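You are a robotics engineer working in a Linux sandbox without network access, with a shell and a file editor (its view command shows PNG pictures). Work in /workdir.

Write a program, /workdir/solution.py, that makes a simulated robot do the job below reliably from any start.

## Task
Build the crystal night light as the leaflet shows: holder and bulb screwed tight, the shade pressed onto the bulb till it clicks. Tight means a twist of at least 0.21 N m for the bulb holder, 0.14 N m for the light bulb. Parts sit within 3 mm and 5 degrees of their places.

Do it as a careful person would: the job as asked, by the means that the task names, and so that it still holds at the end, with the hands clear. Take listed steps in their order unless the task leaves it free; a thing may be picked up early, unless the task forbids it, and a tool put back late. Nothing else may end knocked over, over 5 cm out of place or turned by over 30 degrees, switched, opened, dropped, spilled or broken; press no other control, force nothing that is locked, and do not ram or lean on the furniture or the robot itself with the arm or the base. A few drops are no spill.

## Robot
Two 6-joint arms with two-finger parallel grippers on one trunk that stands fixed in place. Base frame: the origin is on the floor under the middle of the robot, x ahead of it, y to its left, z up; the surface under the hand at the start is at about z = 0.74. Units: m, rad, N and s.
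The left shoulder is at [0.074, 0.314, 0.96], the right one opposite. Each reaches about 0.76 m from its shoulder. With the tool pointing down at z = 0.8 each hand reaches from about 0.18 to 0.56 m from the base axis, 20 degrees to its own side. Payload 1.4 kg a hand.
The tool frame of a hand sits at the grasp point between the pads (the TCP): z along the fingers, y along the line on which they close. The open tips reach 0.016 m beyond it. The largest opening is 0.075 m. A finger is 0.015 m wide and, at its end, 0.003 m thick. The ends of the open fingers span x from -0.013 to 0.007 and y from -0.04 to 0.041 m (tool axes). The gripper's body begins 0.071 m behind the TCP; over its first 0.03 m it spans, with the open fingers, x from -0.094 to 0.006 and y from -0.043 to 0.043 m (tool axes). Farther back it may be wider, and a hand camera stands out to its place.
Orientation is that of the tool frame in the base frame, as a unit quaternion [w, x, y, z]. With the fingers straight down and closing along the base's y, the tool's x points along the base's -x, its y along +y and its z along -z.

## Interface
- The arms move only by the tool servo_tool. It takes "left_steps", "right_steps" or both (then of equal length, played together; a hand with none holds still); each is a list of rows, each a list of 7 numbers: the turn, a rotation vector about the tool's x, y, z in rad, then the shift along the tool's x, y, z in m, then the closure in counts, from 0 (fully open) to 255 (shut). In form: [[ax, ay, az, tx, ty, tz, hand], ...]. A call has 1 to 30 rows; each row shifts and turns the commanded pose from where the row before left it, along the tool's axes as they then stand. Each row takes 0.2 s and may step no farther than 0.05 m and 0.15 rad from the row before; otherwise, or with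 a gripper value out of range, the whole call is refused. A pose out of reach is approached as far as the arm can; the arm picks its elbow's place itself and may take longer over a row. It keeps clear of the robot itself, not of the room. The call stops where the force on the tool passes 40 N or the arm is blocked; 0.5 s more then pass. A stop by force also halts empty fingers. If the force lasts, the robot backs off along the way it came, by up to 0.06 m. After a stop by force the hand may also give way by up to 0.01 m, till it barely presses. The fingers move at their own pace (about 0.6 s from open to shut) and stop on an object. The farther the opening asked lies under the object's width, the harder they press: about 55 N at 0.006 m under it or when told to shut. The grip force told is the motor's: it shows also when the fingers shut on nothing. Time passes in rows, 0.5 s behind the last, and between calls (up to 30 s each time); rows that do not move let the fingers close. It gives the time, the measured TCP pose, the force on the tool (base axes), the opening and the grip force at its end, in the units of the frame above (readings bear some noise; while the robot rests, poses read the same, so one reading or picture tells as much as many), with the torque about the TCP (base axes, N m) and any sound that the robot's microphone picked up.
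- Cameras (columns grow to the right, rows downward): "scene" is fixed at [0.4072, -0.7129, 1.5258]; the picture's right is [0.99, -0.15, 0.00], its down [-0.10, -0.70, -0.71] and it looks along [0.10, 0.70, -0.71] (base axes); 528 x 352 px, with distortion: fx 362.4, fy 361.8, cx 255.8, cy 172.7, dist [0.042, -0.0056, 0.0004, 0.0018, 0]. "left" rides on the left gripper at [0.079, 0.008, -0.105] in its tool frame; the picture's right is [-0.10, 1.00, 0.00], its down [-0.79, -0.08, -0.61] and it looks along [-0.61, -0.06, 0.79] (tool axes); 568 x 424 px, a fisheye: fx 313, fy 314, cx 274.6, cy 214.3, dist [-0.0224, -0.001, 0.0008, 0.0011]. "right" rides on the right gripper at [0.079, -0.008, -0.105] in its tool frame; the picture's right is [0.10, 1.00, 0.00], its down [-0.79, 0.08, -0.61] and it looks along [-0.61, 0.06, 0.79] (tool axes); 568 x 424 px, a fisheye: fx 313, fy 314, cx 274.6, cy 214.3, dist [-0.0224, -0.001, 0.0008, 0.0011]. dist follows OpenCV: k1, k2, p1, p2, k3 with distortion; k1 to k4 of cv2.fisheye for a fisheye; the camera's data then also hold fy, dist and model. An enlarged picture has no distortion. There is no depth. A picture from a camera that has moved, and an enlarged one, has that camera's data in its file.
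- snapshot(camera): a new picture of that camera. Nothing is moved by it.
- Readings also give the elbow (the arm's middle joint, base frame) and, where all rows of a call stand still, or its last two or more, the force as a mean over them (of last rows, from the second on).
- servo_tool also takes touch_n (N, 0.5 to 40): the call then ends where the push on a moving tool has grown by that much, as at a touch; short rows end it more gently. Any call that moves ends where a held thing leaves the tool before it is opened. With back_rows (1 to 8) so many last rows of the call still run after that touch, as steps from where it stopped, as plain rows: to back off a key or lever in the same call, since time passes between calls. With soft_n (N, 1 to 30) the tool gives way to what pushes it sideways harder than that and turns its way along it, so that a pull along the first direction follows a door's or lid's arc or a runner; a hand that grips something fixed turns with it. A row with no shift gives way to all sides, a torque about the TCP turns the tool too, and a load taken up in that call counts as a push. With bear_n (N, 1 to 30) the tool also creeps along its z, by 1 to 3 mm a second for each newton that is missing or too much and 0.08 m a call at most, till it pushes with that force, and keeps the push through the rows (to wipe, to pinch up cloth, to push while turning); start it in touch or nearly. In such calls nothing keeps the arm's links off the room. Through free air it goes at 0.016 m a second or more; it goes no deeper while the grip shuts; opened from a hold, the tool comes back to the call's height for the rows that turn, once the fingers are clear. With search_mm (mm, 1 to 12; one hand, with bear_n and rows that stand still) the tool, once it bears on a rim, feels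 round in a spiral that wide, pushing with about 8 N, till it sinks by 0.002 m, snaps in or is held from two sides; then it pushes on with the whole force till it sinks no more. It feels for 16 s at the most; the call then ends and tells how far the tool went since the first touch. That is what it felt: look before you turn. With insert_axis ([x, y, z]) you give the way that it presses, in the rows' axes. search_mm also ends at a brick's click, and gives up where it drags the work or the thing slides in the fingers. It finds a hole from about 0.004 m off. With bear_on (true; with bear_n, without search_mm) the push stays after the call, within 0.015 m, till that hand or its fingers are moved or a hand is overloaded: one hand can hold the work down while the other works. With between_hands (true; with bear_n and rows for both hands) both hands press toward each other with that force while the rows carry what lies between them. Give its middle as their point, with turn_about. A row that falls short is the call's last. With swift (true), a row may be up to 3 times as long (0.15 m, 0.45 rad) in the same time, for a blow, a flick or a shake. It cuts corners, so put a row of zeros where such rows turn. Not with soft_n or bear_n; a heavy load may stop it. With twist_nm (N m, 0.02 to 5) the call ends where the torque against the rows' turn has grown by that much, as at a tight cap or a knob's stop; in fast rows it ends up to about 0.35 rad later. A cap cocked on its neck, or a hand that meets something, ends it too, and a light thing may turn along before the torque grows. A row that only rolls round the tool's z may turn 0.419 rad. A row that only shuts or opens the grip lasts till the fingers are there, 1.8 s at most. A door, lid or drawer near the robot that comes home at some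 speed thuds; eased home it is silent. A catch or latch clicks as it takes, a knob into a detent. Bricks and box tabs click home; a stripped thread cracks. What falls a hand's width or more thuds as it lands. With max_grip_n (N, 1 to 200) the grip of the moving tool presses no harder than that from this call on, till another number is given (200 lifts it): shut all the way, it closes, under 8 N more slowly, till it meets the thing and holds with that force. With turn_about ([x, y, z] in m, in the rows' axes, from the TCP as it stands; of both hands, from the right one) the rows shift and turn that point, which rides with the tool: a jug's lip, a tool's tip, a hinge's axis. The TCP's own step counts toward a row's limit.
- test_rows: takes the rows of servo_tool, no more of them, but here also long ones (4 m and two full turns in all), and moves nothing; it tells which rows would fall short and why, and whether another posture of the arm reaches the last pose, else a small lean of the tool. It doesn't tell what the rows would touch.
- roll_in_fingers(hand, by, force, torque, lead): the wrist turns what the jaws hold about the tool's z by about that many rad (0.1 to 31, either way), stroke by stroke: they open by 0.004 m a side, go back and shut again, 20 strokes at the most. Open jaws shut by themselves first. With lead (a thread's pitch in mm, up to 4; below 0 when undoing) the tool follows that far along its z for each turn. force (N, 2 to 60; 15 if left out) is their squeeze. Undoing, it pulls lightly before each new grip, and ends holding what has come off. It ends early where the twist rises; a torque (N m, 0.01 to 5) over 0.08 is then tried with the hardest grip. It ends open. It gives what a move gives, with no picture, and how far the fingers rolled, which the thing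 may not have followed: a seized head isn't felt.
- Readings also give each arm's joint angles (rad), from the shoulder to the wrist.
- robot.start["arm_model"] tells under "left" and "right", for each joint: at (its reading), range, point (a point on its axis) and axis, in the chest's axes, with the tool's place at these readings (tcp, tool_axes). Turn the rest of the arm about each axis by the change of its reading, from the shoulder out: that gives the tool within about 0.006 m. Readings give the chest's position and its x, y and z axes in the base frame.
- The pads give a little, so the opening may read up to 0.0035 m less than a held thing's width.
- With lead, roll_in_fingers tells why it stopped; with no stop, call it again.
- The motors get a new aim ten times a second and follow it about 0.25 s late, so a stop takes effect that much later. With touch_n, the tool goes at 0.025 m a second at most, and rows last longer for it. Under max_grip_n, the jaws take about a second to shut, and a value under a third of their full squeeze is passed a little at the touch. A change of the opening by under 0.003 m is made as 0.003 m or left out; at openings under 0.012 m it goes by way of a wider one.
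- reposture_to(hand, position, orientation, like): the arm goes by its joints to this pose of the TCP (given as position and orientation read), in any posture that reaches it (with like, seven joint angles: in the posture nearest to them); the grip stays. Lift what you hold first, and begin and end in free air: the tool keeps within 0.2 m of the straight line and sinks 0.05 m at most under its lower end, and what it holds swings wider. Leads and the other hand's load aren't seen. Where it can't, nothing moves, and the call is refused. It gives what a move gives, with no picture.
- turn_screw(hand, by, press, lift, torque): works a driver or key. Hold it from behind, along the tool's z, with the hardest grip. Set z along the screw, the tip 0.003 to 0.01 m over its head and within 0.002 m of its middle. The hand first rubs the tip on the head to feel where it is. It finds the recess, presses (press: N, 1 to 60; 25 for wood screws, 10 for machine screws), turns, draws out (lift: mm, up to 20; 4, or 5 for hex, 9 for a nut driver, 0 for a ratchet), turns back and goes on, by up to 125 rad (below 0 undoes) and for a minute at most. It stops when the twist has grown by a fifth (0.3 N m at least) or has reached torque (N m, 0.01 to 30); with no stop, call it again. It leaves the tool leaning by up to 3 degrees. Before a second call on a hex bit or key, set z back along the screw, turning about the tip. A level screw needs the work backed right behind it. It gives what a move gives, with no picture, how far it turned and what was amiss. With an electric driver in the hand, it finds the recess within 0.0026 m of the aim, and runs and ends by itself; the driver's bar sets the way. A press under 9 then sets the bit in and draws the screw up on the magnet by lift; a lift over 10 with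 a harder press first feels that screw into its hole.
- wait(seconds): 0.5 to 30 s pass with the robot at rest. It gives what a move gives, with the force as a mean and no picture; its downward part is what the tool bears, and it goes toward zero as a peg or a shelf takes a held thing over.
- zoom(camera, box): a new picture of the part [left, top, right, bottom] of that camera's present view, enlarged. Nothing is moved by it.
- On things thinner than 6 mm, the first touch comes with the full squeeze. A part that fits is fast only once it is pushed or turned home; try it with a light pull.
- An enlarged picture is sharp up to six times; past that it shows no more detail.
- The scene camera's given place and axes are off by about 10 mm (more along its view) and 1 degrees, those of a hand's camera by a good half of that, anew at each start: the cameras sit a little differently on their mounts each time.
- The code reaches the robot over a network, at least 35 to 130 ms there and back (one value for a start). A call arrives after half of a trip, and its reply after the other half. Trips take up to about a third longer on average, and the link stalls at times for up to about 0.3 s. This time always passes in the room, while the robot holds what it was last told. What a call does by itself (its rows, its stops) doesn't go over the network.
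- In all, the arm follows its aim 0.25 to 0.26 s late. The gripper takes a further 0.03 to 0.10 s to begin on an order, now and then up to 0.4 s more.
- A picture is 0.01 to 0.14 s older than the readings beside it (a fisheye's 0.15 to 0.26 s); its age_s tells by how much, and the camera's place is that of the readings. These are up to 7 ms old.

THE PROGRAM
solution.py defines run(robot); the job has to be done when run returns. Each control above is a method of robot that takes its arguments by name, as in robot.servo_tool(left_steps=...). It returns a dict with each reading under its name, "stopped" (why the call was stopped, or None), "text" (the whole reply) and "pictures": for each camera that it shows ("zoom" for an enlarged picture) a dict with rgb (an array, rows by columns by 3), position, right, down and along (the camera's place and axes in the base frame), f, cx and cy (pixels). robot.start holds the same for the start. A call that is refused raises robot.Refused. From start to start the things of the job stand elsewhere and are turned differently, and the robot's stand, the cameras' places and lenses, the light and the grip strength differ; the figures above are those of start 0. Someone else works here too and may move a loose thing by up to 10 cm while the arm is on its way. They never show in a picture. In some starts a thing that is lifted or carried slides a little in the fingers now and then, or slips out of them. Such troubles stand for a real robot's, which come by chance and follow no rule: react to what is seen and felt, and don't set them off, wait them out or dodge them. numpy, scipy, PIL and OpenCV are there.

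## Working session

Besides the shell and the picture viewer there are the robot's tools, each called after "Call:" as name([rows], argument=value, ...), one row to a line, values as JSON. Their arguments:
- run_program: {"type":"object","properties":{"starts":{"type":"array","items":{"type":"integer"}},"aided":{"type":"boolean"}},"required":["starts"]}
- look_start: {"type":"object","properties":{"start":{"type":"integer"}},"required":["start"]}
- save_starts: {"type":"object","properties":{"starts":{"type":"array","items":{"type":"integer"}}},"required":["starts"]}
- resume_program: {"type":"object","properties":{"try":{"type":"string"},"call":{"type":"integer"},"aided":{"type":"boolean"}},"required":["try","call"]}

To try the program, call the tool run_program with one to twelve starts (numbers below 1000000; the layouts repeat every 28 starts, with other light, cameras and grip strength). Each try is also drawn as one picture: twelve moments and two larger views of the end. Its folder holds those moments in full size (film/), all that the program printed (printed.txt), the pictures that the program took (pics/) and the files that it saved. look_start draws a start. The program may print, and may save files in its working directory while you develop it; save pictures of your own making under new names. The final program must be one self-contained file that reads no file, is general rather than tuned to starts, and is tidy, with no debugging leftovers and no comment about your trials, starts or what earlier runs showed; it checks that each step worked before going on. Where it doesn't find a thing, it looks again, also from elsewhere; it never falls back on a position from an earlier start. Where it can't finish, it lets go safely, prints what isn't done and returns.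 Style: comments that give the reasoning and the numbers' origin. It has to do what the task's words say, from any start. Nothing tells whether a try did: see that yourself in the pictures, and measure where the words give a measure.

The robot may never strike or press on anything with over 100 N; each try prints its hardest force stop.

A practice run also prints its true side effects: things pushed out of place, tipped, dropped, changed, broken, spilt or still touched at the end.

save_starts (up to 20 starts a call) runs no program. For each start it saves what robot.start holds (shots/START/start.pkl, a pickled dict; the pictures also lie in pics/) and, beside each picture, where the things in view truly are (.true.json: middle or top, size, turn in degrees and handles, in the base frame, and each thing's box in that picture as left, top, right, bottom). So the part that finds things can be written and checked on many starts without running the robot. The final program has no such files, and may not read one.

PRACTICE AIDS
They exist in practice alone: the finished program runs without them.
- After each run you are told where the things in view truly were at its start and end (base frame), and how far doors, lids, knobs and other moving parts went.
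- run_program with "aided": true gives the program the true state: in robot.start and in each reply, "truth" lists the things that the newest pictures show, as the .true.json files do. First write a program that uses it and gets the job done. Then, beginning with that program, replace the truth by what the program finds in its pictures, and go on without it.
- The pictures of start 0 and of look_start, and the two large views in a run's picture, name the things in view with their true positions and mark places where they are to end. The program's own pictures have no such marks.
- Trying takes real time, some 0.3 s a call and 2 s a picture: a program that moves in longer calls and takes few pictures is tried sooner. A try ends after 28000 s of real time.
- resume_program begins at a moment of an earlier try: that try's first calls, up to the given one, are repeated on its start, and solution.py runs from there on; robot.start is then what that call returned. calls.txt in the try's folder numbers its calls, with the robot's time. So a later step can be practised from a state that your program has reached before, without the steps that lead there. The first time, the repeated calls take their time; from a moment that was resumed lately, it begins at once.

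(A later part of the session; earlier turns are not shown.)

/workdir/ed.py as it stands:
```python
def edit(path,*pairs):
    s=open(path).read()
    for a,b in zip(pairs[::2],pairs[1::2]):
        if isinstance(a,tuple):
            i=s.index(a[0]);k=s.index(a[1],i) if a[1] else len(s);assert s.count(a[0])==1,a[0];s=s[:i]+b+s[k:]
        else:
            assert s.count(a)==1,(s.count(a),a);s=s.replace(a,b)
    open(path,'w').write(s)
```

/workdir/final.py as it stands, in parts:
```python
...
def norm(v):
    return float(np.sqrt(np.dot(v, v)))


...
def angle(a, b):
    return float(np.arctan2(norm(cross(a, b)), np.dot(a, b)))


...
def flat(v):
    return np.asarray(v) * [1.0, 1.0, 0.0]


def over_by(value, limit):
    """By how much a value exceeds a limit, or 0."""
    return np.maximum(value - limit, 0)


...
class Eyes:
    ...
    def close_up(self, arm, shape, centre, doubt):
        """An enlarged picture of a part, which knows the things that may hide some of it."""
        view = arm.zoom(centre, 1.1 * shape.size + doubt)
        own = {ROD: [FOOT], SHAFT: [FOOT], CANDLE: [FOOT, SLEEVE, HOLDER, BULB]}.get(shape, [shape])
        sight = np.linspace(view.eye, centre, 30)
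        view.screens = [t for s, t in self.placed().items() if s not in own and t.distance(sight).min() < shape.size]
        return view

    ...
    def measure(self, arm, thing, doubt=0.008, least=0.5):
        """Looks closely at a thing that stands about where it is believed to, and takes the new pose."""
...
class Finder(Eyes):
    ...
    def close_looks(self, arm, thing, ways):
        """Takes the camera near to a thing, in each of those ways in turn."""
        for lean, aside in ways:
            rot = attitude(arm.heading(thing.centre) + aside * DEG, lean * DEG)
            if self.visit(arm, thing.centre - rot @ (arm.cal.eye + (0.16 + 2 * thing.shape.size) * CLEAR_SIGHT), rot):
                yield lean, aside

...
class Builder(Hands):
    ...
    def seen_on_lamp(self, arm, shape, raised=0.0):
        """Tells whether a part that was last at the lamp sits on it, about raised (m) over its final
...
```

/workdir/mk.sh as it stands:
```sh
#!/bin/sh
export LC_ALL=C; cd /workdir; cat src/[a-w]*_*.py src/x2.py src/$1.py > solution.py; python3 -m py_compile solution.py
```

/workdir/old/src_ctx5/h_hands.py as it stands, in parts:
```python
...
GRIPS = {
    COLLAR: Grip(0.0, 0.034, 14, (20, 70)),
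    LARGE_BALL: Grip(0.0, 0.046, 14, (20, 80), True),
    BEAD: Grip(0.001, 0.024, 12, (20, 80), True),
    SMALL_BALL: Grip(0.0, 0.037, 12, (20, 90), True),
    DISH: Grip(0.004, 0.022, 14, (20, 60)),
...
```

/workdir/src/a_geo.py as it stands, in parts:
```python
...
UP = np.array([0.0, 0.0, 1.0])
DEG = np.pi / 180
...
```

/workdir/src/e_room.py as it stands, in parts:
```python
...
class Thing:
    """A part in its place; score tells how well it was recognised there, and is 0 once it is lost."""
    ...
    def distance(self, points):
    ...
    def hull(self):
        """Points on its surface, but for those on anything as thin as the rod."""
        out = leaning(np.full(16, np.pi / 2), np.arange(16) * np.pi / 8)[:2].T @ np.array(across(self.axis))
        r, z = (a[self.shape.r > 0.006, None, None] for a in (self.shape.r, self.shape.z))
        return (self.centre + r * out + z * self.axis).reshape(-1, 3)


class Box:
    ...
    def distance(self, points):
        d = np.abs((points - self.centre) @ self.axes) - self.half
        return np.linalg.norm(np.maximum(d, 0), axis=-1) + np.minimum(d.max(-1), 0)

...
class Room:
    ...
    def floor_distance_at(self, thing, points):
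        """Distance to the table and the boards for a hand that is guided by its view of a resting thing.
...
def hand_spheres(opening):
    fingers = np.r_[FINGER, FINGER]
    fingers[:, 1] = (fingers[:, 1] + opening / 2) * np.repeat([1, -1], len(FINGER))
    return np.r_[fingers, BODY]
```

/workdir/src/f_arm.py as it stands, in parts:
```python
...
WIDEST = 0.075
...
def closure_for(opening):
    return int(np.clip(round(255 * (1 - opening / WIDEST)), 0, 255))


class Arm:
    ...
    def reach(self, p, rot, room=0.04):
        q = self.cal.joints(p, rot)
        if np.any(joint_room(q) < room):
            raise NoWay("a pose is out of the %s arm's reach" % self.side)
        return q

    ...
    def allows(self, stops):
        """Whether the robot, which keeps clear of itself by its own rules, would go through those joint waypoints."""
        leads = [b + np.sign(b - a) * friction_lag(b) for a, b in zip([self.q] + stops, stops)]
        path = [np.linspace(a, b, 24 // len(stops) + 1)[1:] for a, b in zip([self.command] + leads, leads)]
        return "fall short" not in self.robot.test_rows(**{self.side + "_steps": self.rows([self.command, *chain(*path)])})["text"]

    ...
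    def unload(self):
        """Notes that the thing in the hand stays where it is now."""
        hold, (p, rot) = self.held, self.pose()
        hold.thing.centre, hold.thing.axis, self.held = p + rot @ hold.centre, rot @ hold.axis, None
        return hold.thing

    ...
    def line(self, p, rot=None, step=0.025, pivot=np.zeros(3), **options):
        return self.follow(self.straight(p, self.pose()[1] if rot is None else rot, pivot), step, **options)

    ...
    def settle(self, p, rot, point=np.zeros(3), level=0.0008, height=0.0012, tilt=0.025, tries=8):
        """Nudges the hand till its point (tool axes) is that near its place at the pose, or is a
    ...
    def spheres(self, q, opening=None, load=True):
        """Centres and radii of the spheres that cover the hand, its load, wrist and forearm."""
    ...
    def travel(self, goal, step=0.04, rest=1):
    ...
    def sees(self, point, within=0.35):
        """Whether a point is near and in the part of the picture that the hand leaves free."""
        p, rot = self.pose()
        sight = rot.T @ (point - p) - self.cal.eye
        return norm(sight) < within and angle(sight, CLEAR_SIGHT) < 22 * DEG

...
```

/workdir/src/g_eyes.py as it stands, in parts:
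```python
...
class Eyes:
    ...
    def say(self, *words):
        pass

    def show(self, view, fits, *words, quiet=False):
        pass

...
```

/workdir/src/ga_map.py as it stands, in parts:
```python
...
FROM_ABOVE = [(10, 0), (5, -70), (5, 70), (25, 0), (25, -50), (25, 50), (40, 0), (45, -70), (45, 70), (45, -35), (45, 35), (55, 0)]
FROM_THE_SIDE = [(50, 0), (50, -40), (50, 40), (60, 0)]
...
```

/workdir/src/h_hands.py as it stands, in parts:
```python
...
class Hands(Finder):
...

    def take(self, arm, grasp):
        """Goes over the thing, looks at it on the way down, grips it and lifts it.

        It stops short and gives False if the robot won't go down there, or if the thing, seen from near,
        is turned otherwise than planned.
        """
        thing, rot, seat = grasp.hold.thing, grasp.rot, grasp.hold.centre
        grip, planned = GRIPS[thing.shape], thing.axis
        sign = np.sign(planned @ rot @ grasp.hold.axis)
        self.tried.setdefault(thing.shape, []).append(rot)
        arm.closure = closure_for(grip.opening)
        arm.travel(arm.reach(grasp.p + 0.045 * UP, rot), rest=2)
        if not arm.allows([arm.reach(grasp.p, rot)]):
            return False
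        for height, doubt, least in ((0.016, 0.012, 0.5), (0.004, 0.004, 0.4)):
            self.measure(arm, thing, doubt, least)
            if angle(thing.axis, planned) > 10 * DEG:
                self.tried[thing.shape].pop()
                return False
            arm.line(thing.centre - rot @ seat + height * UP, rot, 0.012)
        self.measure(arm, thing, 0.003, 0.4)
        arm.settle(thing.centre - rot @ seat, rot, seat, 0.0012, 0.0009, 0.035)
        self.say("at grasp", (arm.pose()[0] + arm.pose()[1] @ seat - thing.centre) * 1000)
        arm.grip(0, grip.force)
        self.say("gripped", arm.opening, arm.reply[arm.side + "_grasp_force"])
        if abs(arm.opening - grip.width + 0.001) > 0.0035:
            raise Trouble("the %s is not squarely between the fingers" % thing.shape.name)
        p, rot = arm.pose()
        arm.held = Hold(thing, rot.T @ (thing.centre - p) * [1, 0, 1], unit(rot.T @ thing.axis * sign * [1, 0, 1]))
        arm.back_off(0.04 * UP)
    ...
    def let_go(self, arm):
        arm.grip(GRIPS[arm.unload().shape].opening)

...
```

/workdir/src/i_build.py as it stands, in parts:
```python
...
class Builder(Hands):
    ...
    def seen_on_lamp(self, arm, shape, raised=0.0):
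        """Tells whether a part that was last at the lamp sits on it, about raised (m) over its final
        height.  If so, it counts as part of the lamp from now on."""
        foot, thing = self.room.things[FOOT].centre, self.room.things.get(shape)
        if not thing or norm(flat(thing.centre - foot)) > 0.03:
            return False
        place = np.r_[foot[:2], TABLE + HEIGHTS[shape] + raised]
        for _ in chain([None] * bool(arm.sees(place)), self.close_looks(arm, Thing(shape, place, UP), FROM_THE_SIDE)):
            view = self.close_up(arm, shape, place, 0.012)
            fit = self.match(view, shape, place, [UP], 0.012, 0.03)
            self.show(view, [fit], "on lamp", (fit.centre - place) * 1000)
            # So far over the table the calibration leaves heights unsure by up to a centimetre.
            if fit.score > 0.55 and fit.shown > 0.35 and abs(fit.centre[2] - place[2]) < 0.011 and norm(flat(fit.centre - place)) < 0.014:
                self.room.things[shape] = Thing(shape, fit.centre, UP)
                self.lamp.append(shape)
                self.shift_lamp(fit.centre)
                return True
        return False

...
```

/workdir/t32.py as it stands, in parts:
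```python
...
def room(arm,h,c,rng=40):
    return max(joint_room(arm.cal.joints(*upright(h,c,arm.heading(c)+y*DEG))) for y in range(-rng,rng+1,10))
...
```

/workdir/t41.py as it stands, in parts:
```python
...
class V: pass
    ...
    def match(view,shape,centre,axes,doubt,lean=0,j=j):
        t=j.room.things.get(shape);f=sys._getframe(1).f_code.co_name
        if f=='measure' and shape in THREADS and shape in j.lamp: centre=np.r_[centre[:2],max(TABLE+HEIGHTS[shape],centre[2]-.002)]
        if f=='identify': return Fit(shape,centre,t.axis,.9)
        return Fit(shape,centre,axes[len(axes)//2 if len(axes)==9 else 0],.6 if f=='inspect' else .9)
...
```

View /workdir/v/a.png

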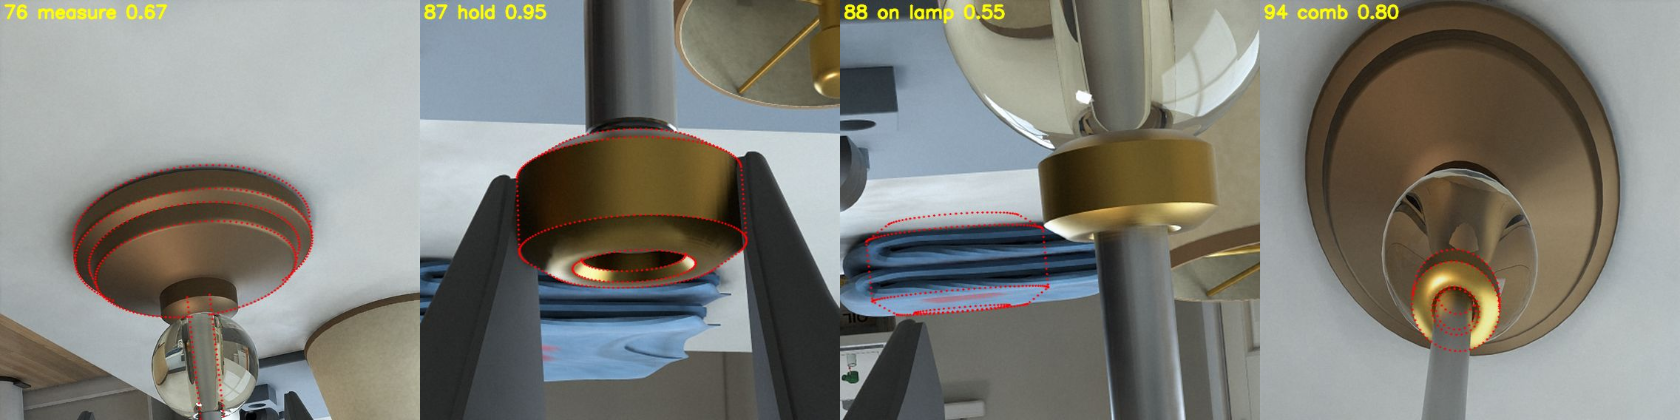

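```bash
cd /workdir && PYTHONPATH=. python3 - <<'E'
from ed import edit
edit('src/i_build.py','''        for _ in chain([None] * bool(arm.sees(place)), self.close_looks(arm, Thing(shape, place, UP), FROM_THE_SIDE)):
            view = self.close_up(arm, shape, place, 0.012)
            fit = self.match(view, shape, place, [UP], 0.012, 0.03)
            self.show(view, [fit], "on lamp", (fit.centre - place) * 1000)
            # So far over the table the calibration leaves heights unsure by up to a centimetre.
            if fit.score > 0.55 and fit.shown > 0.35 and abs(fit.centre[2] - place[2]) < 0.011 and norm(flat(fit.centre - place)) < 0.014:
''','''        looks = self.close_looks(arm, Thing(shape, place, UP), FROM_THE_SIDE + FROM_ABOVE[3:7])
        for _ in chain([None] * bool(arm.sees(place)), looks):
            view = self.close_up(arm, shape, place, 0.018)
            fit = self.match(view, shape, place, [UP], 0.018, 0.03)
            self.show(view, [fit], "on lamp", (fit.centre - place) * 1000)
            # From one posture to another the calibration is unsure by up to a centimetre in height and
            # a little more sideways.  The farther off a fit is, the better it has to be.
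            aside = norm(flat(fit.centre - place))
            if (fit.score > 0.55 + 20 * over_by(aside, 0.012) and fit.shown > 0.35 and aside < 0.02
                    and abs(fit.centre[2] - place[2]) < 0.011):
''')
edit('src/h_hands.py','''    def take(self, arm, grasp):''','''    def best_opening(self, arm, grasp):
        """The opening that leaves the fingers most room to stray, in toward the thing or out toward others."""
        thing, q, options = grasp.hold.thing, arm.reach(grasp.p, grasp.rot), []
        grip = GRIPS[thing.shape]
        for opening in np.minimum(grip.opening + np.arange(0, 0.019, 0.006), WIDEST):
            centres, radii = arm.spheres(q, opening, load=False)
            under = np.min(np.minimum(self.room.floor_distance_at(thing, centres), thing.distance(centres)) - radii)
            beside = np.min(self.room.distance(centres, [thing.shape]) - radii)
            if not options or under > min(0.002, options[0][2] - 0.0003):
                options.append((min((opening - grip.width) / 2, beside), opening, under))
        return max(options, key=lambda option: option[0])[1]

    def take(self, arm, grasp):''')
edit('src/h_hands.py','''        arm.closure = closure_for(grip.opening)
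        arm.travel(arm.reach(grasp.p + 0.045 * UP, rot), rest=2)
        if not arm.allows([arm.reach(grasp.p, rot)]):
            return False
        for height, doubt, least in ((0.016, 0.012, 0.5), (0.004, 0.004, 0.4)):
            self.measure(arm, thing, doubt, least)
            if angle(thing.axis, planned) > 10 * DEG:
                self.tried[thing.shape].pop()
                return False
            arm.line(thing.centre - rot @ seat + height * UP, rot, 0.012)
        self.measure(arm, thing, 0.003, 0.4)
''','''        opening = self.best_opening(arm, grasp)
        arm.closure = closure_for(opening)
        arm.travel(arm.reach(grasp.p + 0.045 * UP, rot), rest=2)
        if not arm.allows([arm.reach(grasp.p, rot)]):
            return False
        # A move may end a centimetre aside, so the fingertips stop over the thing's top first.
        hand = hand_spheres(opening)
        over = np.clip(thing.hull()[:, 2].max() - grasp.p[2] - np.min(hand[:, :3] @ rot[2] - hand[:, 3]), 0.016, 0.035)
        for height, doubt, least in ((over, 0.012, 0.5), (0.004, 0.004, 0.4)):
            self.measure(arm, thing, doubt, least)
            if angle(thing.axis, planned) > 10 * DEG:
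                self.tried[thing.shape].pop()
                return False
            if height < over:
                arm.settle(thing.centre - rot @ seat + over * UP, rot, seat, (opening - grip.width) / 5, 0.008, 0.06, 3)
            arm.line(thing.centre - rot @ seat + height * UP, rot, 0.012)
        self.measure(arm, thing, 0.003, 0.4)
''')
E
cat src/e_room.py; sed -n 90,400p src/d_kin.py | grep -n -A32 "def hand_spheres"
```

```text
# ----------------------------------------------------------------------------------------------
# The room: what stands where, and how near the hand comes to it
# ----------------------------------------------------------------------------------------------
TABLE = 0.74
BOARD = 0.008  # thickness of the two parts boards

# Each shape as rounded drums (radius, bottom, top, rounding; mm), for keeping clear of it.
SOLIDS = {
    COLLAR: [(17, -6, 6, 1)], LARGE_BALL: [(23, -23, 23, 23)], BEAD: [(12, -6, 6, 1)],
    SMALL_BALL: [(18.5, -18.5, 18.5, 18.5)], DISH: [(34, -11, -5, 1), (11, -11, 11, 0)],
    SLEEVE: [(11, -19, 19, 0)], HOLDER: [(15, -19, 19, 0)], BULB: [(21, -7, 35, 21), (8, -35, 0, 2)],
    FOOT: [(52, 0, 18, 2), (25, 0, 27, 5), (5, 0, 196, 0)],
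    SHADE: [(62, -47, -10, 0), (52, -10, 30, 0), (7.3, 0, 47, 1)],
}


class Thing:
    """A part in its place; score tells how well it was recognised there, and is 0 once it is lost."""

    def __init__(self, shape, centre, axis, score=1.0):
        self.shape, self.centre, self.axis = shape, np.array(centre, float), np.array(axis, float)
        self.score, self.mark = score, None

    def distance(self, points):
        rel = points - self.centre
        z = rel @ self.axis
        r = np.sqrt(np.maximum(np.sum(rel * rel, -1) - z * z, 0))
        best = np.inf
        for radius, lo, hi, soft in np.array(SOLIDS[self.shape]) * 1e-3:
            a, b = r - radius + soft, np.abs(z - (lo + hi) / 2) - (hi - lo) / 2 + soft
            best = np.minimum(best, np.hypot(np.maximum(a, 0), np.maximum(b, 0)) + np.minimum(np.maximum(a, b), 0) - soft)
        return best

    def hull(self):
        """Points on its surface, but for those on anything as thin as the rod."""
        out = leaning(np.full(16, np.pi / 2), np.arange(16) * np.pi / 8)[:2].T @ np.array(across(self.axis))
        r, z = (a[self.shape.r > 0.006, None, None] for a in (self.shape.r, self.shape.z))
        return (self.centre + r * out + z * self.axis).reshape(-1, 3)


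class Box:
    def __init__(self, centre, half, axes=np.eye(3)):
        self.centre, self.half, self.axes = np.array(centre, float), np.array(half, float), axes

    def distance(self, points):
        d = np.abs((points - self.centre) @ self.axes) - self.half
        return np.linalg.norm(np.maximum(d, 0), axis=-1) + np.minimum(d.max(-1), 0)

    def outside(self, points):
        """Distance from its outline, seen from above; negative over it."""
        d = (np.abs((points - self.centre) @ self.axes) - self.half)[..., :2]
        return np.linalg.norm(np.maximum(d, 0), axis=-1) + np.minimum(d.max(-1), 0)


class Room:
    def __init__(self):
        self.things, self.boards, self.studs, self.front = {}, [], [], 0.0
        # The robot's own beam, trunk and shoulders, as far out as test_rows keeps the hand from them.
        self.walls = [Box([0, 0, 0.822], [0.171, 0.435, 0.027]), Box([0, 0, 0.7], [0.045, 0.18, 0.37]),
                      Box([0.02, 0.3, 0.93], [0.085, 0.08, 0.045]), Box([0.02, -0.3, 0.93], [0.085, 0.08, 0.045])]

    def add_board(self, board, studs):
        self.boards.append(board)
        self.studs += [Box(board.centre + board.axes @ [x, y, (BOARD + height) / 2], [width / 2, width / 2, height / 2], board.axes)
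                       for x, y, width, height in np.array(studs) * 1e-3]

    def level(self, point):
        """Height of the surface under a point."""
        return TABLE + BOARD * any(b.outside(point) < 0 for b in self.boards)

    def rest_height(self, thing):
        """The height that a resting thing's middle must have, and how sure that is."""
        shape = thing.shape
        if shape is FOOT:
            return TABLE, 0.0005
        out = min([b.outside(thing.centre) for b in self.boards], default=1)
        if shape.radius < abs(out) and out < 0.1:
            return self.level(thing.centre) + shape.depth(thing.axis) - 0.0005, 0.0012
        return TABLE + BOARD / 2 + shape.depth(thing.axis), 0.005

    def floor_distance_at(self, thing, points):
        """Distance to the table and the boards for a hand that is guided by its view of a resting thing.

        The calibration leaves heights off by up to 8 mm, so the floor is taken to be where the thing
        touches it, and nowhere lower.
        """
        hull = thing.hull()
        levels = TABLE + BOARD * np.any([b.outside(hull) < -0.002 for b in self.boards], 0)
        hover = np.clip(np.min(hull[:, 2] - levels), -0.01, 0.01)
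        return np.minimum(self.floor_distance(points - hover * UP), points[..., 2] - hull[:, 2].min())

    def floor_distance(self, points):
        return np.min([points[..., 2] - TABLE] + [b.distance(points) for b in self.boards], 0)

    def distance(self, points, skip=()):
        """Distance to all that stands on the table and the boards."""
        others = [t for s, t in self.things.items() if s not in skip] + self.studs + self.walls
        return np.min([np.ones(points.shape[:-1])] + [t.distance(points) for t in others], 0)


# The hand as spheres (x, y, z, radius; mm, tool axes).  A finger's y counts from its pad.
FINGER = np.array([(4.5, 1.5, 14.5, 1.5), (-4.5, 1.5, 14.5, 1.5), (4.5, 2, 6, 2.5), (-11, 2, 6, 2.5), (4, 3, -5, 3.5),
                   (-8, 3, -5, 3.5), (-20, 3, -5, 3.5), (2, 5, -20, 6), (-15, 5, -20, 6), (-32, 5, -20, 6),
                   (0, 10, -38, 10), (-28, 10, -38, 10), (-55, 10, -38, 10), (-3, 11, -56, 13),
                   (-42, 11, -56, 13), (-78, 11, -58, 13)]) * 1e-3
BODY = np.array([(x, y, -81, 16) for x in (-79, -56, -33, -9) for y in (-30, -10, 10, 30)]
                + [(-44, 0, -118, 40), (-44, 0, -160, 40), (20, 0, -118, 10), (45, 0, -118, 10),
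                   (68, 0, -115, 12), (84, 0, -111, 19)]) * 1e-3
TIPS = np.tile(np.arange(len(FINGER)) < 7, 2)  # the spheres that come near the surface in a grasp


def hand_spheres(opening):
    fingers = np.r_[FINGER, FINGER]
    fingers[:, 1] = (fingers[:, 1] + opening / 2) * np.repeat([1, -1], len(FINGER))
    return np.r_[fingers, BODY]
```

```bash
cd /workdir && PYTHONPATH=. python3 - <<'E'
from ed import edit
edit('src/h_hands.py','''        arm.grip(GRIPS[arm.unload().shape].opening)''','''        arm.grip(min(GRIPS[arm.unload().shape].opening + 0.008, WIDEST))''')
edit('src/h_hands.py','''        opening = self.best_opening(arm, grasp)
''','''        opening = self.best_opening(arm, grasp)
        self.say("opening", opening - grip.width)
''')
E
grep -n "let_go\|\.take(" src/*.py | grep -v "^src/e"
python3 t41.py 1 13 7 2>&1 | tail -12; ./mk.sh e0
```

```text
src/h_hands.py:105:    def let_go(self, arm):
src/h_hands.py:184:        self.let_go(arm)
src/h_hands.py:253:            if self.take(arm, pick) and drop:
src/j_screw.py:122:                self.let_go(arm)
src/k_shade.py:174:            self.take(arm, Grasp(*upright(hold, hold.thing.centre, yaw), hold))
--- 1
   end 10 t 492 calls 265 cpu 13
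--- 13
   end 10 t 478 calls 256 cpu 12
--- 7
   end 10 t 471 calls 256 cpu 11
```

Call:
run_program(starts=[203,209,207,200,204,206,210,212,213,214,215,224], aided=true)

```text
start 203: the program ran to its end; ended at 1011 s after 653 calls; force stops 0; side effects: none; picture: runs/053_start203/film.png
truly, at the start (base frame, m): night light foot middle [0.401, 0.144, 0.838], turned -39.0 degrees; bronze collar middle [0.522, 0.265, 0.751], turned -33.0 degrees; large crystal ball middle [0.532, 0.389, 0.769], turned 18.0 degrees; brass bead middle [0.39, 0.456, 0.754], turned -83.0 degrees; small crystal ball middle [0.466, 0.42, 0.764], turned 116.0 degrees; drip dish middle [0.265, 0.291, 0.757], turned 137.0 degrees; candle sleeve middle [0.256, 0.504, 0.759], turned 39.0 degrees; bulb holder middle [0.399, -0.094, 0.763], turned -1.0 degrees; light bulb middle [0.304, -0.207, 0.764], turned 63.0 degrees; small lampshade middle [0.504, -0.234, 0.795], turned 36.0 degrees; lampshade board middle [0.383, -0.183, 0.751], turned -89.0 degrees; crystal ball board middle [0.403, 0.394, 0.749], turned -89.0 degrees; folded blue t-shirt middle [0.415, -0.61, 0.771], turned -89.0 degrees; folded blue t-shirt middle [0.425, -0.606, 0.75], turned -91.0 degrees
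truly, at the end (base frame, m): night light foot middle [0.312, 0.024, 0.838], turned -45.0 degrees; bronze collar middle [0.312, 0.024, 0.77], turned -33.0 degrees; large crystal ball middle [0.311, 0.024, 0.797], turned -65.0 degrees; drip dish middle [0.312, 0.024, 0.874], turned 167.0 degrees; candle sleeve middle [0.312, 0.024, 0.904], turned -19.0 degrees; bulb holder middle [0.312, 0.024, 0.942], turned -141.0 degrees; light bulb middle [0.312, 0.024, 0.98], turned 166.0 degrees; small lampshade middle [0.312, 0.024, 1.006], turned 129.0 degrees; crystal ball board middle [0.404, 0.394, 0.749], turned -89.0 degrees; folded blue t-shirt middle [0.415, -0.61, 0.771], turned -89.0 degrees; folded blue t-shirt middle [0.425, -0.606, 0.75], turned -91.0 degrees; lampshade board middle [0.383, -0.184, 0.751], turned -89.0 degrees

start 209: the program ran to its end; ended at 1120 s after 719 calls; force stops 0; side effects: none; picture: runs/053_start209/film.png
truly, at the start (base frame, m): night light foot middle [0.453, 0.129, 0.838], turned 5.0 degrees; bronze collar middle [0.302, 0.461, 0.754], turned -56.0 degrees; large crystal ball middle [0.454, 0.389, 0.769], turned -50.0 degrees; brass bead middle [0.536, 0.308, 0.754], turned -95.0 degrees; small crystal ball middle [0.376, 0.29, 0.764], turned 48.0 degrees; drip dish middle [0.523, 0.49, 0.759], turned 13.0 degrees; candle sleeve middle [0.404, 0.495, 0.767], turned 79.0 degrees; bulb holder middle [0.283, -0.166, 0.763], turned 19.0 degrees; light bulb middle [0.266, -0.089, 0.764], turned -28.0 degrees; small lampshade middle [0.407, -0.034, 0.794], turned 159.0 degrees; lampshade board middle [0.374, -0.165, 0.751], turned -86.0 degrees; crystal ball board middle [0.416, 0.409, 0.749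], turned -81.0 degrees
truly, at the end (base frame, m): night light foot middle [0.291, 0.068, 0.838], turned -7.0 degrees; bronze collar middle [0.29, 0.068, 0.77], turned -139.0 degrees; large crystal ball middle [0.29, 0.069, 0.797], turned -151.0 degrees; brass bead middle [0.29, 0.068, 0.824], turned -158.0 degrees; small crystal ball middle [0.29, 0.068, 0.846], turned 0.0 degrees; drip dish middle [0.291, 0.068, 0.874], turned -65.0 degrees; candle sleeve middle [0.29, 0.068, 0.904], turned -8.0 degrees; bulb holder middle [0.291, 0.068, 0.942], turned -141.0 degrees; light bulb middle [0.291, 0.068, 0.98], turned -175.0 degrees; small lampshade middle [0.291, 0.068, 1.006], turned 75.0 degrees; crystal ball board middle [0.416, 0.409, 0.749], turned -81.0 degrees; folded blue t-shirt middle [0.415, -0.61, 0.771], turned -89.0 degrees; folded blue t-shirt middle [0.425, -0.606, 0.75], turned -91.0 degrees; lampshade board middle [0.374, -0.165, 0.751], turned -86.0 degrees

start 207: the program ran to its end; ended at 1021 s after 658 calls; force stops 0; side effects: none; picture: runs/053_start207/film.png
truly, at the start (base frame, m): night light foot middle [0.378, -0.013, 0.838], turned -154.0 degrees; bronze collar middle [0.313, 0.156, 0.752], turned 87.0 degrees; large crystal ball middle [0.38, 0.375, 0.769], turned 69.0 degrees; brass bead middle [0.507, 0.383, 0.754], turned 167.0 degrees; small crystal ball middle [0.501, 0.203, 0.764], turned -78.0 degrees; drip dish middle [0.269, 0.347, 0.759], turned -67.0 degrees; candle sleeve middle [0.26, 0.174, 0.767], turned 7.0 degrees; bulb holder middle [0.344, -0.391, 0.763], turned 24.0 degrees; light bulb middle [0.38, -0.222, 0.764], turned 64.0 degrees; small lampshade middle [0.51, -0.23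, 0.794], turned 69.0 degrees; crystal ball board middle [0.382, 0.281, 0.749], turned -90.0 degrees; lampshade board middle [0.386, -0.286, 0.751], turned -96.0 degrees
truly, at the end (base frame, m): night light foot middle [0.375, -0.016, 0.838], turned -161.0 degrees; bronze collar middle [0.376, -0.016, 0.77], turned 114.0 degrees; large crystal ball middle [0.375, -0.015, 0.797], turned -6.0 degrees; brass bead middle [0.376, -0.016, 0.824], turned 116.0 degrees; small crystal ball middle [0.376, -0.016, 0.846], turned 174.0 degrees; drip dish middle [0.376, -0.016, 0.874], turned -63.0 degrees; candle sleeve middle [0.375, -0.016, 0.904], turned 59.0 degrees; bulb holder middle [0.375, -0.016, 0.942], turned -150.0 degrees; light bulb middle [0.375, -0.016, 0.98], turned 155.0 degrees; small lampshade middle [0.375, -0.016, 1.006], turned 142.0 degrees; lampshade board middle [0.385, -0.286, 0.751], turned -96.0 degrees; crystal ball board middle [0.382, 0.279, 0.749], turned -91.0 degrees; folded blue t-shirt middle [0.415, -0.71, 0.771], turned -89.0 degrees; folded blue t-shirt middle [0.425, -0.706, 0.75], turned -91.0 degrees

start 200: the program ran to its end; ended at 981 s after 662 calls; force stops 0; side effects: none; picture: runs/053_start200/film.png
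truly, at the start (base frame, m): night light foot middle [0.47, 0.039, 0.838], turned 76.0 degrees; bronze collar middle [0.477, 0.426, 0.753], turned -126.0 degrees; large crystal ball middle [0.364, 0.453, 0.769], turned 14.0 degrees; brass bead middle [0.27, 0.211, 0.746], turned 66.0 degrees; small crystal ball middle [0.303, 0.296, 0.764], turned -133.0 degrees; drip dish middle [0.291, 0.369, 0.759], turned -92.0 degrees; candle sleeve middle [0.316, 0.222, 0.751], turned -3.0 degrees; bulb holder middle [0.216, -0.317, 0.755], turned 134.0 degrees; light bulb middle [0.218, -0.153, 0.761], turned 92.0 degrees; small lampshade middle [0.399, -0.267, 0.795], turned 106.0 degrees; crystal ball board middle [0.341, 0.368, 0.749], turned -92.0 degrees; lampshade board middle [0.367, -0.184, 0.751], turned -78.0 degrees; folded blue t-shirt middle [0.365, -0.66, 0.771], turned -89.0 degrees; folded blue t-shirt middle [0.375, -0.656, 0.75], turned -91.0 degrees
truly, at the end (base frame, m): night light foot middle [0.339, 0.013, 0.838], turned 64.0 degrees; bronze collar middle [0.339, 0.013, 0.77], turned 154.0 degrees; large crystal ball middle [0.339, 0.014, 0.797], turned -84.0 degrees; brass bead middle [0.339, 0.013, 0.824], turned 80.0 degrees; small crystal ball middle [0.338, 0.013, 0.846], turned -130.0 degrees; drip dish middle [0.339, 0.013, 0.874], turned 139.0 degrees; candle sleeve middle [0.339, 0.013, 0.904], turned -72.0 degrees; bulb holder middle [0.339, 0.013, 0.942], turned -137.0 degrees; light bulb middle [0.339, 0.013, 0.98], turned 120.0 degrees; small lampshade middle [0.339, 0.013, 1.006], turned 116.0 degrees; crystal ball board middle [0.339, 0.368, 0.749], turned -92.0 degrees; folded blue t-shirt middle [0.365, -0.66, 0.771], turned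 -89.0 degrees; folded blue t-shirt middle [0.375, -0.656, 0.75], turned -91.0 degrees; lampshade board middle [0.367, -0.184, 0.751], turned -78.0 degrees

start 204: the program ran to its end; ended at 1024 s after 673 calls; force stops 0; side effects: none; picture: runs/053_start204/film.png
truly, at the start (base frame, m): night light foot middle [0.53, 0.094, 0.838], turned -116.0 degrees; bronze collar middle [0.535, 0.335, 0.754], turned -47.0 degrees; large crystal ball middle [0.451, 0.425, 0.769], turned -22.0 degrees; brass bead middle [0.399, 0.214, 0.754], turned 62.0 degrees; small crystal ball middle [0.368, 0.277, 0.764], turned -73.0 degrees; drip dish middle [0.275, 0.381, 0.757], turned -95.0 degrees; candle sleeve middle [0.541, 0.259, 0.767], turned 160.0 degrees; bulb holder middle [0.282, -0.124, 0.763], turned -94.0 degrees; light bulb middle [0.416, -0.092, 0.764], turned 97.0 degrees; small lampshade middle [0.416, -0.19, 0.795], turned -22.0 degrees; crystal ball board middle [0.416, 0.314, 0.749], turned -87.0 degrees; lampshade board middle [0.39, -0.127, 0.751], turned -95.0 degrees
truly, at the end (base frame, m): night light foot middle [0.31, 0.069, 0.838], turned -134.0 degrees; bronze collar middle [0.309, 0.069, 0.77], turned -133.0 degrees; large crystal ball middle [0.31, 0.069, 0.797], turned -147.0 degrees; brass bead middle [0.31, 0.069, 0.824], turned -11.0 degrees; small crystal ball middle [0.31, 0.069, 0.846], turned -131.0 degrees; drip dish middle [0.31, 0.069, 0.874], turned -97.0 degrees; candle sleeve middle [0.31, 0.069, 0.904], turned 104.0 degrees; bulb holder middle [0.31, 0.069, 0.942], turned -141.0 degrees; light bulb middle [0.31, 0.069, 0.98], turned -168.0 degrees; small lampshade middle [0.31, 0.069,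 1.006], turned -37.0 degrees; crystal ball board middle [0.416, 0.314, 0.749], turned -87.0 degrees; folded blue t-shirt middle [0.415, -0.66, 0.771], turned -89.0 degrees; folded blue t-shirt middle [0.425, -0.655, 0.75], turned -91.0 degrees; lampshade board middle [0.39, -0.127, 0.751], turned -95.0 degrees

start 206: the program ran to its end; ended at 1000 s after 643 calls; force stops 0; side effects: none; picture: runs/053_start206/film.png
truly, at the start (base frame, m): night light foot middle [0.409, -0.141, 0.838], turned -23.0 degrees; bronze collar middle [0.555, 0.257, 0.754], turned 80.0 degrees; large crystal ball middle [0.335, 0.447, 0.761], turned 161.0 degrees; brass bead middle [0.452, 0.099, 0.754], turned 105.0 degrees; small crystal ball middle [0.536, 0.376, 0.756], turned -12.0 degrees; drip dish middle [0.313, 0.204, 0.752], turned -69.0 degrees; candle sleeve middle [0.433, 0.225, 0.767], turned 102.0 degrees; bulb holder middle [0.331, -0.446, 0.763], turned 122.0 degrees; light bulb middle [0.382, -0.365, 0.764], turned -34.0 degrees; small lampshade middle [0.497, -0.439, 0.795], turned -51.0 degrees; crystal ball board middle [0.473, 0.193, 0.749], turned -86.0 degrees; lampshade board middle [0.453, -0.371, 0.751], turned -99.0 degrees; night light leaflet middle [0.744, 0.03, 0.873], turned -90.0 degrees
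truly, at the end (base frame, m): night light foot middle [0.363, -0.085, 0.838], turned -34.0 degrees; bronze collar middle [0.363, -0.085, 0.77], turned 20.0 degrees; large crystal ball middle [0.363, -0.085, 0.797], turned 65.0 degrees; brass bead middle [0.364, -0.086, 0.824], turned 66.0 degrees; drip dish middle [0.364, -0.086, 0.874], turned -178.0 degrees; candle sleeve middle [0.364, -0.085, 0.904], turned 39.0 degrees; bulb holder middle [0.363, -0.085, 0.942], turned 170.0 degrees; light bulb middle [0.363, -0.085, 0.98], turned 151.0 degrees; small lampshade middle [0.363, -0.085, 1.006], turned 46.0 degrees; lampshade board middle [0.453, -0.371, 0.751], turned -99.0 degrees; crystal ball board middle [0.473, 0.193, 0.749], turned -86.0 degrees; folded blue t-shirt middle [0.465, -0.81, 0.771], turned -89.0 degrees

start 210: the program ran to its end; ended at 985 s after 636 calls; force stops 0; side effects: none; picture: runs/053_start210/film.png
truly, at the start (base frame, m): night light foot middle [0.508, -0.002, 0.838], turned -106.0 degrees; bronze collar middle [0.281, 0.356, 0.751], turned -6.0 degrees; large crystal ball middle [0.468, 0.169, 0.769], turned -55.0 degrees; brass bead middle [0.388, 0.186, 0.754], turned -4.0 degrees; small crystal ball middle [0.538, 0.325, 0.764], turned 21.0 degrees; drip dish middle [0.442, 0.362, 0.759], turned -137.0 degrees; candle sleeve middle [0.318, 0.132, 0.767], turned 172.0 degrees; bulb holder middle [0.323, -0.374, 0.763], turned 48.0 degrees; light bulb middle [0.363, -0.205, 0.764], turned 160.0 degrees; small lampshade middle [0.515, -0.212, 0.795], turned -12.0 degrees; crystal ball board middle [0.428, 0.249, 0.749], turned -81.0 degrees; lampshade board middle [0.401, -0.266, 0.751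], turned -85.0 degrees; folded blue t-shirt middle [0.415, -0.76, 0.771], turned -89.0 degrees; folded blue t-shirt middle [0.425, -0.756, 0.75], turned -91.0 degrees
truly, at the end (base frame, m): night light foot middle [0.405, -0.058, 0.838], turned -103.0 degrees; bronze collar middle [0.405, -0.059, 0.77], turned -153.0 degrees; large crystal ball middle [0.405, -0.058, 0.797], turned -93.0 degrees; brass bead middle [0.405, -0.059, 0.824], turned -33.0 degrees; small crystal ball middle [0.405, -0.058, 0.846], turned -27.0 degrees; drip dish middle [0.405, -0.059, 0.874], turned 164.0 degrees; candle sleeve middle [0.405, -0.059, 0.904], turned -167.0 degrees; bulb holder middle [0.405, -0.058, 0.942], turned -150.0 degrees; light bulb middle [0.405, -0.058, 0.98], turned 163.0 degrees; small lampshade middle [0.405, -0.058, 1.006], turned 55.0 degrees; lampshade board middle [0.401, -0.266, 0.751], turned -85.0 degrees; crystal ball board middle [0.428, 0.249, 0.749], turned -81.0 degrees; folded blue t-shirt middle [0.415, -0.76, 0.771], turned -89.0 degrees; folded blue t-shirt middle [0.425, -0.756, 0.75], turned -91.0 degrees

start 212: the program ran to its end; ended at 1211 s after 808 calls; force stops 0; side effects: none; picture: runs/053_start212/film.png
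truly, at the start (base frame, m): night light foot middle [0.427, 0.008, 0.838], turned 61.0 degrees; bronze collar middle [0.321, 0.252, 0.754], turned -124.0 degrees; large crystal ball middle [0.482, 0.272, 0.769], turned 61.0 degrees; brass bead middle [0.495, 0.424, 0.751], turned 56.0 degrees; small crystal ball middle [0.426, 0.159, 0.756], turned 108.0 degrees; drip dish middle [0.215, 0.414, 0.752], turned 3.0 degrees; candle sleeve middle [0.327, 0.438, 0.751], turned -176.0 degrees; bulb holder middle [0.246, -0.28, 0.763], turned -6.0 degrees; light bulb middle [0.232, -0.078, 0.756], turned -68.0 degrees; small lampshade middle [0.438, -0.292, 0.795], turned 123.0 degrees; lampshade board middle [0.366, -0.28, 0.751], turned -101.0 degrees; crystal ball board middle [0.379, 0.29, 0.749], turned -83.0 degrees; folded blue t-shirt middle [0.365, -0.71, 0.771], turned -89.0 degrees; folded blue t-shirt middle [0.375, -0.706, 0.75], turned -91.0 degrees
truly, at the end (base frame, m): night light foot middle [0.376, -0.034, 0.838], turned 51.0 degrees; bronze collar middle [0.376, -0.035, 0.77], turned -124.0 degrees; large crystal ball middle [0.376, -0.034, 0.797], turned 11.0 degrees; drip dish middle [0.376, -0.035, 0.874], turned -33.0 degrees; candle sleeve middle [0.376, -0.035, 0.904], turned 149.0 degrees; bulb holder middle [0.376, -0.034, 0.942], turned -141.0 degrees; light bulb middle [0.376, -0.034, 0.98], turned -130.0 degrees; small lampshade middle [0.376, -0.034, 1.006], turned 112.0 degrees; crystal ball board middle [0.379, 0.29, 0.749], turned -83.0 degrees; lampshade board middle [0.366, -0.28, 0.751], turned -101.0 degrees; folded blue t-shirt middle [0.365, -0.71, 0.771], turned -89.0 degrees; folded blue t-shirt middle [0.375, -0.706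, 0.75], turned -91.0 degrees

start 213: the program ran to its end; ended at 1122 s after 785 calls; force stops 0; side effects: none; picture: runs/053_start213/film.png
truly, at the start (base frame, m): night light foot middle [0.522, -0.066, 0.838], turned -17.0 degrees; bronze collar middle [0.416, 0.308, 0.754], turned 64.0 degrees; large crystal ball middle [0.338, 0.29, 0.769], turned -30.0 degrees; brass bead middle [0.312, 0.205, 0.751], turned -144.0 degrees; small crystal ball middle [0.674, 0.179, 0.758], turned -101.0 degrees; drip dish middle [0.4, 0.207, 0.759], turned -77.0 degrees; candle sleeve middle [0.346, 0.106, 0.767], turned -95.0 degrees; bulb holder middle [0.308, -0.264, 0.763], turned 8.0 degrees; light bulb middle [0.401, -0.465, 0.764], turned -112.0 degrees; small lampshade middle [0.544, -0.249, 0.792], turned 168.0 degrees; crystal ball board middle [0.449, 0.218, 0.749], turned -77.0 degrees; lampshade board middle [0.436, -0.373, 0.751], turned -84.0 degrees
truly, at the end (base frame, m): night light foot middle [0.396, -0.059, 0.838], turned -9.0 degrees; bronze collar middle [0.396, -0.059, 0.77], turned 26.0 degrees; large crystal ball middle [0.396, -0.059, 0.797], turned -79.0 degrees; brass bead middle [0.396, -0.059, 0.824], turned -91.0 degrees; small crystal ball middle [0.396, -0.059, 0.846], turned -91.0 degrees; drip dish middle [0.396, -0.06, 0.874], turned -100.0 degrees; candle sleeve middle [0.396, -0.06, 0.904], turned -101.0 degrees; bulb holder middle [0.396, -0.059, 0.942], turned 164.0 degrees; light bulb middle [0.396, -0.059, 0.98], turned 161.0 degrees; small lampshade middle [0.396, -0.059, 1.006], turned 115.0 degrees; lampshade board middle [0.436, -0.373, 0.751], turned -84.0 degrees; crystal ball board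 middle [0.449, 0.218, 0.749], turned -77.0 degrees

start 214: the program ran to its end; ended at 990 s after 685 calls; force stops 0; side effects: none; picture: runs/053_start214/film.png
truly, at the start (base frame, m): night light foot middle [0.305, -0.028, 0.838], turned -168.0 degrees; bronze collar middle [0.262, 0.353, 0.754], turned -73.0 degrees; large crystal ball middle [0.555, 0.294, 0.761], turned 37.0 degrees; brass bead middle [0.372, 0.223, 0.754], turned 32.0 degrees; small crystal ball middle [0.407, 0.329, 0.764], turned -160.0 degrees; drip dish middle [0.26, 0.243, 0.759], turned -164.0 degrees; candle sleeve middle [0.345, 0.324, 0.767], turned -73.0 degrees; bulb holder middle [0.392, -0.39, 0.763], turned 60.0 degrees; light bulb middle [0.335, -0.484, 0.756], turned -93.0 degrees; small lampshade middle [0.392, -0.238, 0.795], turned 46.0 degrees; crystal ball board middle [0.35, 0.231, 0.749], turned -96.0 degrees; lampshade board middle [0.361, -0.294, 0.751], turned -66.0 degrees
truly, at the end (base frame, m): night light foot middle [0.305, -0.028, 0.838], turned -170.0 degrees; large crystal ball middle [0.305, -0.028, 0.797], turned -39.0 degrees; drip dish middle [0.305, -0.028, 0.874], turned 49.0 degrees; candle sleeve middle [0.305, -0.028, 0.904], turned -143.0 degrees; bulb holder middle [0.305, -0.028, 0.942], turned -143.0 degrees; light bulb middle [0.305, -0.028, 0.98], turned -44.0 degrees; small lampshade middle [0.305, -0.028, 1.006], turned 35.0 degrees; lampshade board middle [0.361, -0.294, 0.751], turned -66.0 degrees; crystal ball board middle [0.35, 0.23, 0.749], turned -96.0 degrees; folded blue t-shirt middle [0.365, -0.76, 0.771], turned -89.0 degrees; folded blue t-shirt middle [0.375, -0.755, 0.75], turned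 -91.0 degrees

start 215: the program ran to its end; ended at 1057 s after 695 calls; force stops 0; side effects: none; picture: runs/053_start215/film.png
truly, at the start (base frame, m): night light foot middle [0.42, 0.024, 0.838], turned 45.0 degrees; bronze collar middle [0.533, 0.413, 0.751], turned -98.0 degrees; large crystal ball middle [0.284, 0.37, 0.769], turned 177.0 degrees; brass bead middle [0.428, 0.474, 0.746], turned -15.0 degrees; small crystal ball middle [0.501, 0.273, 0.764], turned 1.0 degrees; drip dish middle [0.385, 0.339, 0.759], turned -121.0 degrees; candle sleeve middle [0.413, 0.226, 0.767], turned 69.0 degrees; bulb holder middle [0.449, -0.145, 0.763], turned -100.0 degrees; light bulb middle [0.289, -0.176, 0.764], turned -59.0 degrees; small lampshade middle [0.434, -0.317, 0.795], turned -70.0 degrees; crystal ball board middle [0.405, 0.309, 0.749], turned -83.0 degrees; lampshade board middle [0.389, -0.208, 0.751], turned -96.0 degrees
truly, at the end (base frame, m): night light foot middle [0.35, -0.004, 0.838], turned 38.0 degrees; bronze collar middle [0.35, -0.004, 0.77], turned -160.0 degrees; large crystal ball middle [0.35, -0.004, 0.797], turned 169.0 degrees; brass bead middle [0.35, -0.004, 0.824], turned -109.0 degrees; small crystal ball middle [0.349, -0.004, 0.846], turned -54.0 degrees; drip dish middle [0.35, -0.004, 0.874], turned 175.0 degrees; candle sleeve middle [0.35, -0.004, 0.904], turned 19.0 degrees; bulb holder middle [0.35, -0.004, 0.942], turned -150.0 degrees; small lampshade middle [0.35, -0.004, 1.006], turned 16.0 degrees; crystal ball board middle [0.405, 0.309, 0.749], turned -83.0 degrees; folded blue t-shirt middle [0.415, -0.66, 0.771], turned -89.0 degrees; folded blue t-shirt middle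 [0.425, -0.655, 0.75], turned -91.0 degrees; lampshade board middle [0.389, -0.208, 0.751], turned -96.0 degrees

start 224: the program ran to its end; ended at 1086 s after 768 calls; force stops 0; side effects: none; picture: runs/053_start224/film.png
truly, at the start (base frame, m): night light foot middle [0.462, 0.002, 0.838], turned -28.0 degrees; bronze collar middle [0.309, 0.271, 0.746], turned 84.0 degrees; large crystal ball middle [0.505, 0.295, 0.769], turned 93.0 degrees; brass bead middle [0.348, 0.17, 0.75], turned -96.0 degrees; small crystal ball middle [0.567, 0.429, 0.758], turned 89.0 degrees; drip dish middle [0.594, 0.269, 0.759], turned 88.0 degrees; candle sleeve middle [0.459, 0.206, 0.767], turned 9.0 degrees; bulb holder middle [0.406, -0.356, 0.763], turned 60.0 degrees; light bulb middle [0.482, -0.183, 0.756], turned -77.0 degrees; small lampshade middle [0.529, -0.346, 0.795], turned -84.0 degrees; lampshade board middle [0.458, -0.344, 0.751], turned -97.0 degrees; crystal ball board middle [0.495, 0.248, 0.749], turned -96.0 degrees; folded blue t-shirt middle [0.465, -0.76, 0.771], turned -89.0 degrees; folded blue t-shirt middle [0.475, -0.755, 0.75], turned -91.0 degrees
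truly, at the end (base frame, m): night light foot middle [0.39, -0.04, 0.838], turned -30.0 degrees; bronze collar middle [0.39, -0.039, 0.77], turned 80.0 degrees; large crystal ball middle [0.39, -0.04, 0.797], turned 54.0 degrees; brass bead middle [0.39, -0.039, 0.824], turned -126.0 degrees; small crystal ball middle [0.39, -0.04, 0.846], turned -4.0 degrees; drip dish middle [0.391, -0.04, 0.874], turned 21.0 degrees; candle sleeve middle [0.391, -0.04, 0.904], turned -35.0 degrees; bulb holder middle [0.39, -0.04, 0.942], turned -164.0 degrees; light bulb middle [0.39, -0.04, 0.98], turned 141.0 degrees; small lampshade middle [0.39, -0.04, 1.006], turned -85.0 degrees; lampshade board middle [0.458, -0.344, 0.751], turned -97.0 degrees; crystal ball board middle [0.495, 0.248, 0.749], turned -96.0 degrees; folded blue t-shirt middle [0.465, -0.76, 0.771], turned -89.0 degrees; folded blue t-shirt middle [0.475, -0.755, 0.75], turned -91.0 degrees
```

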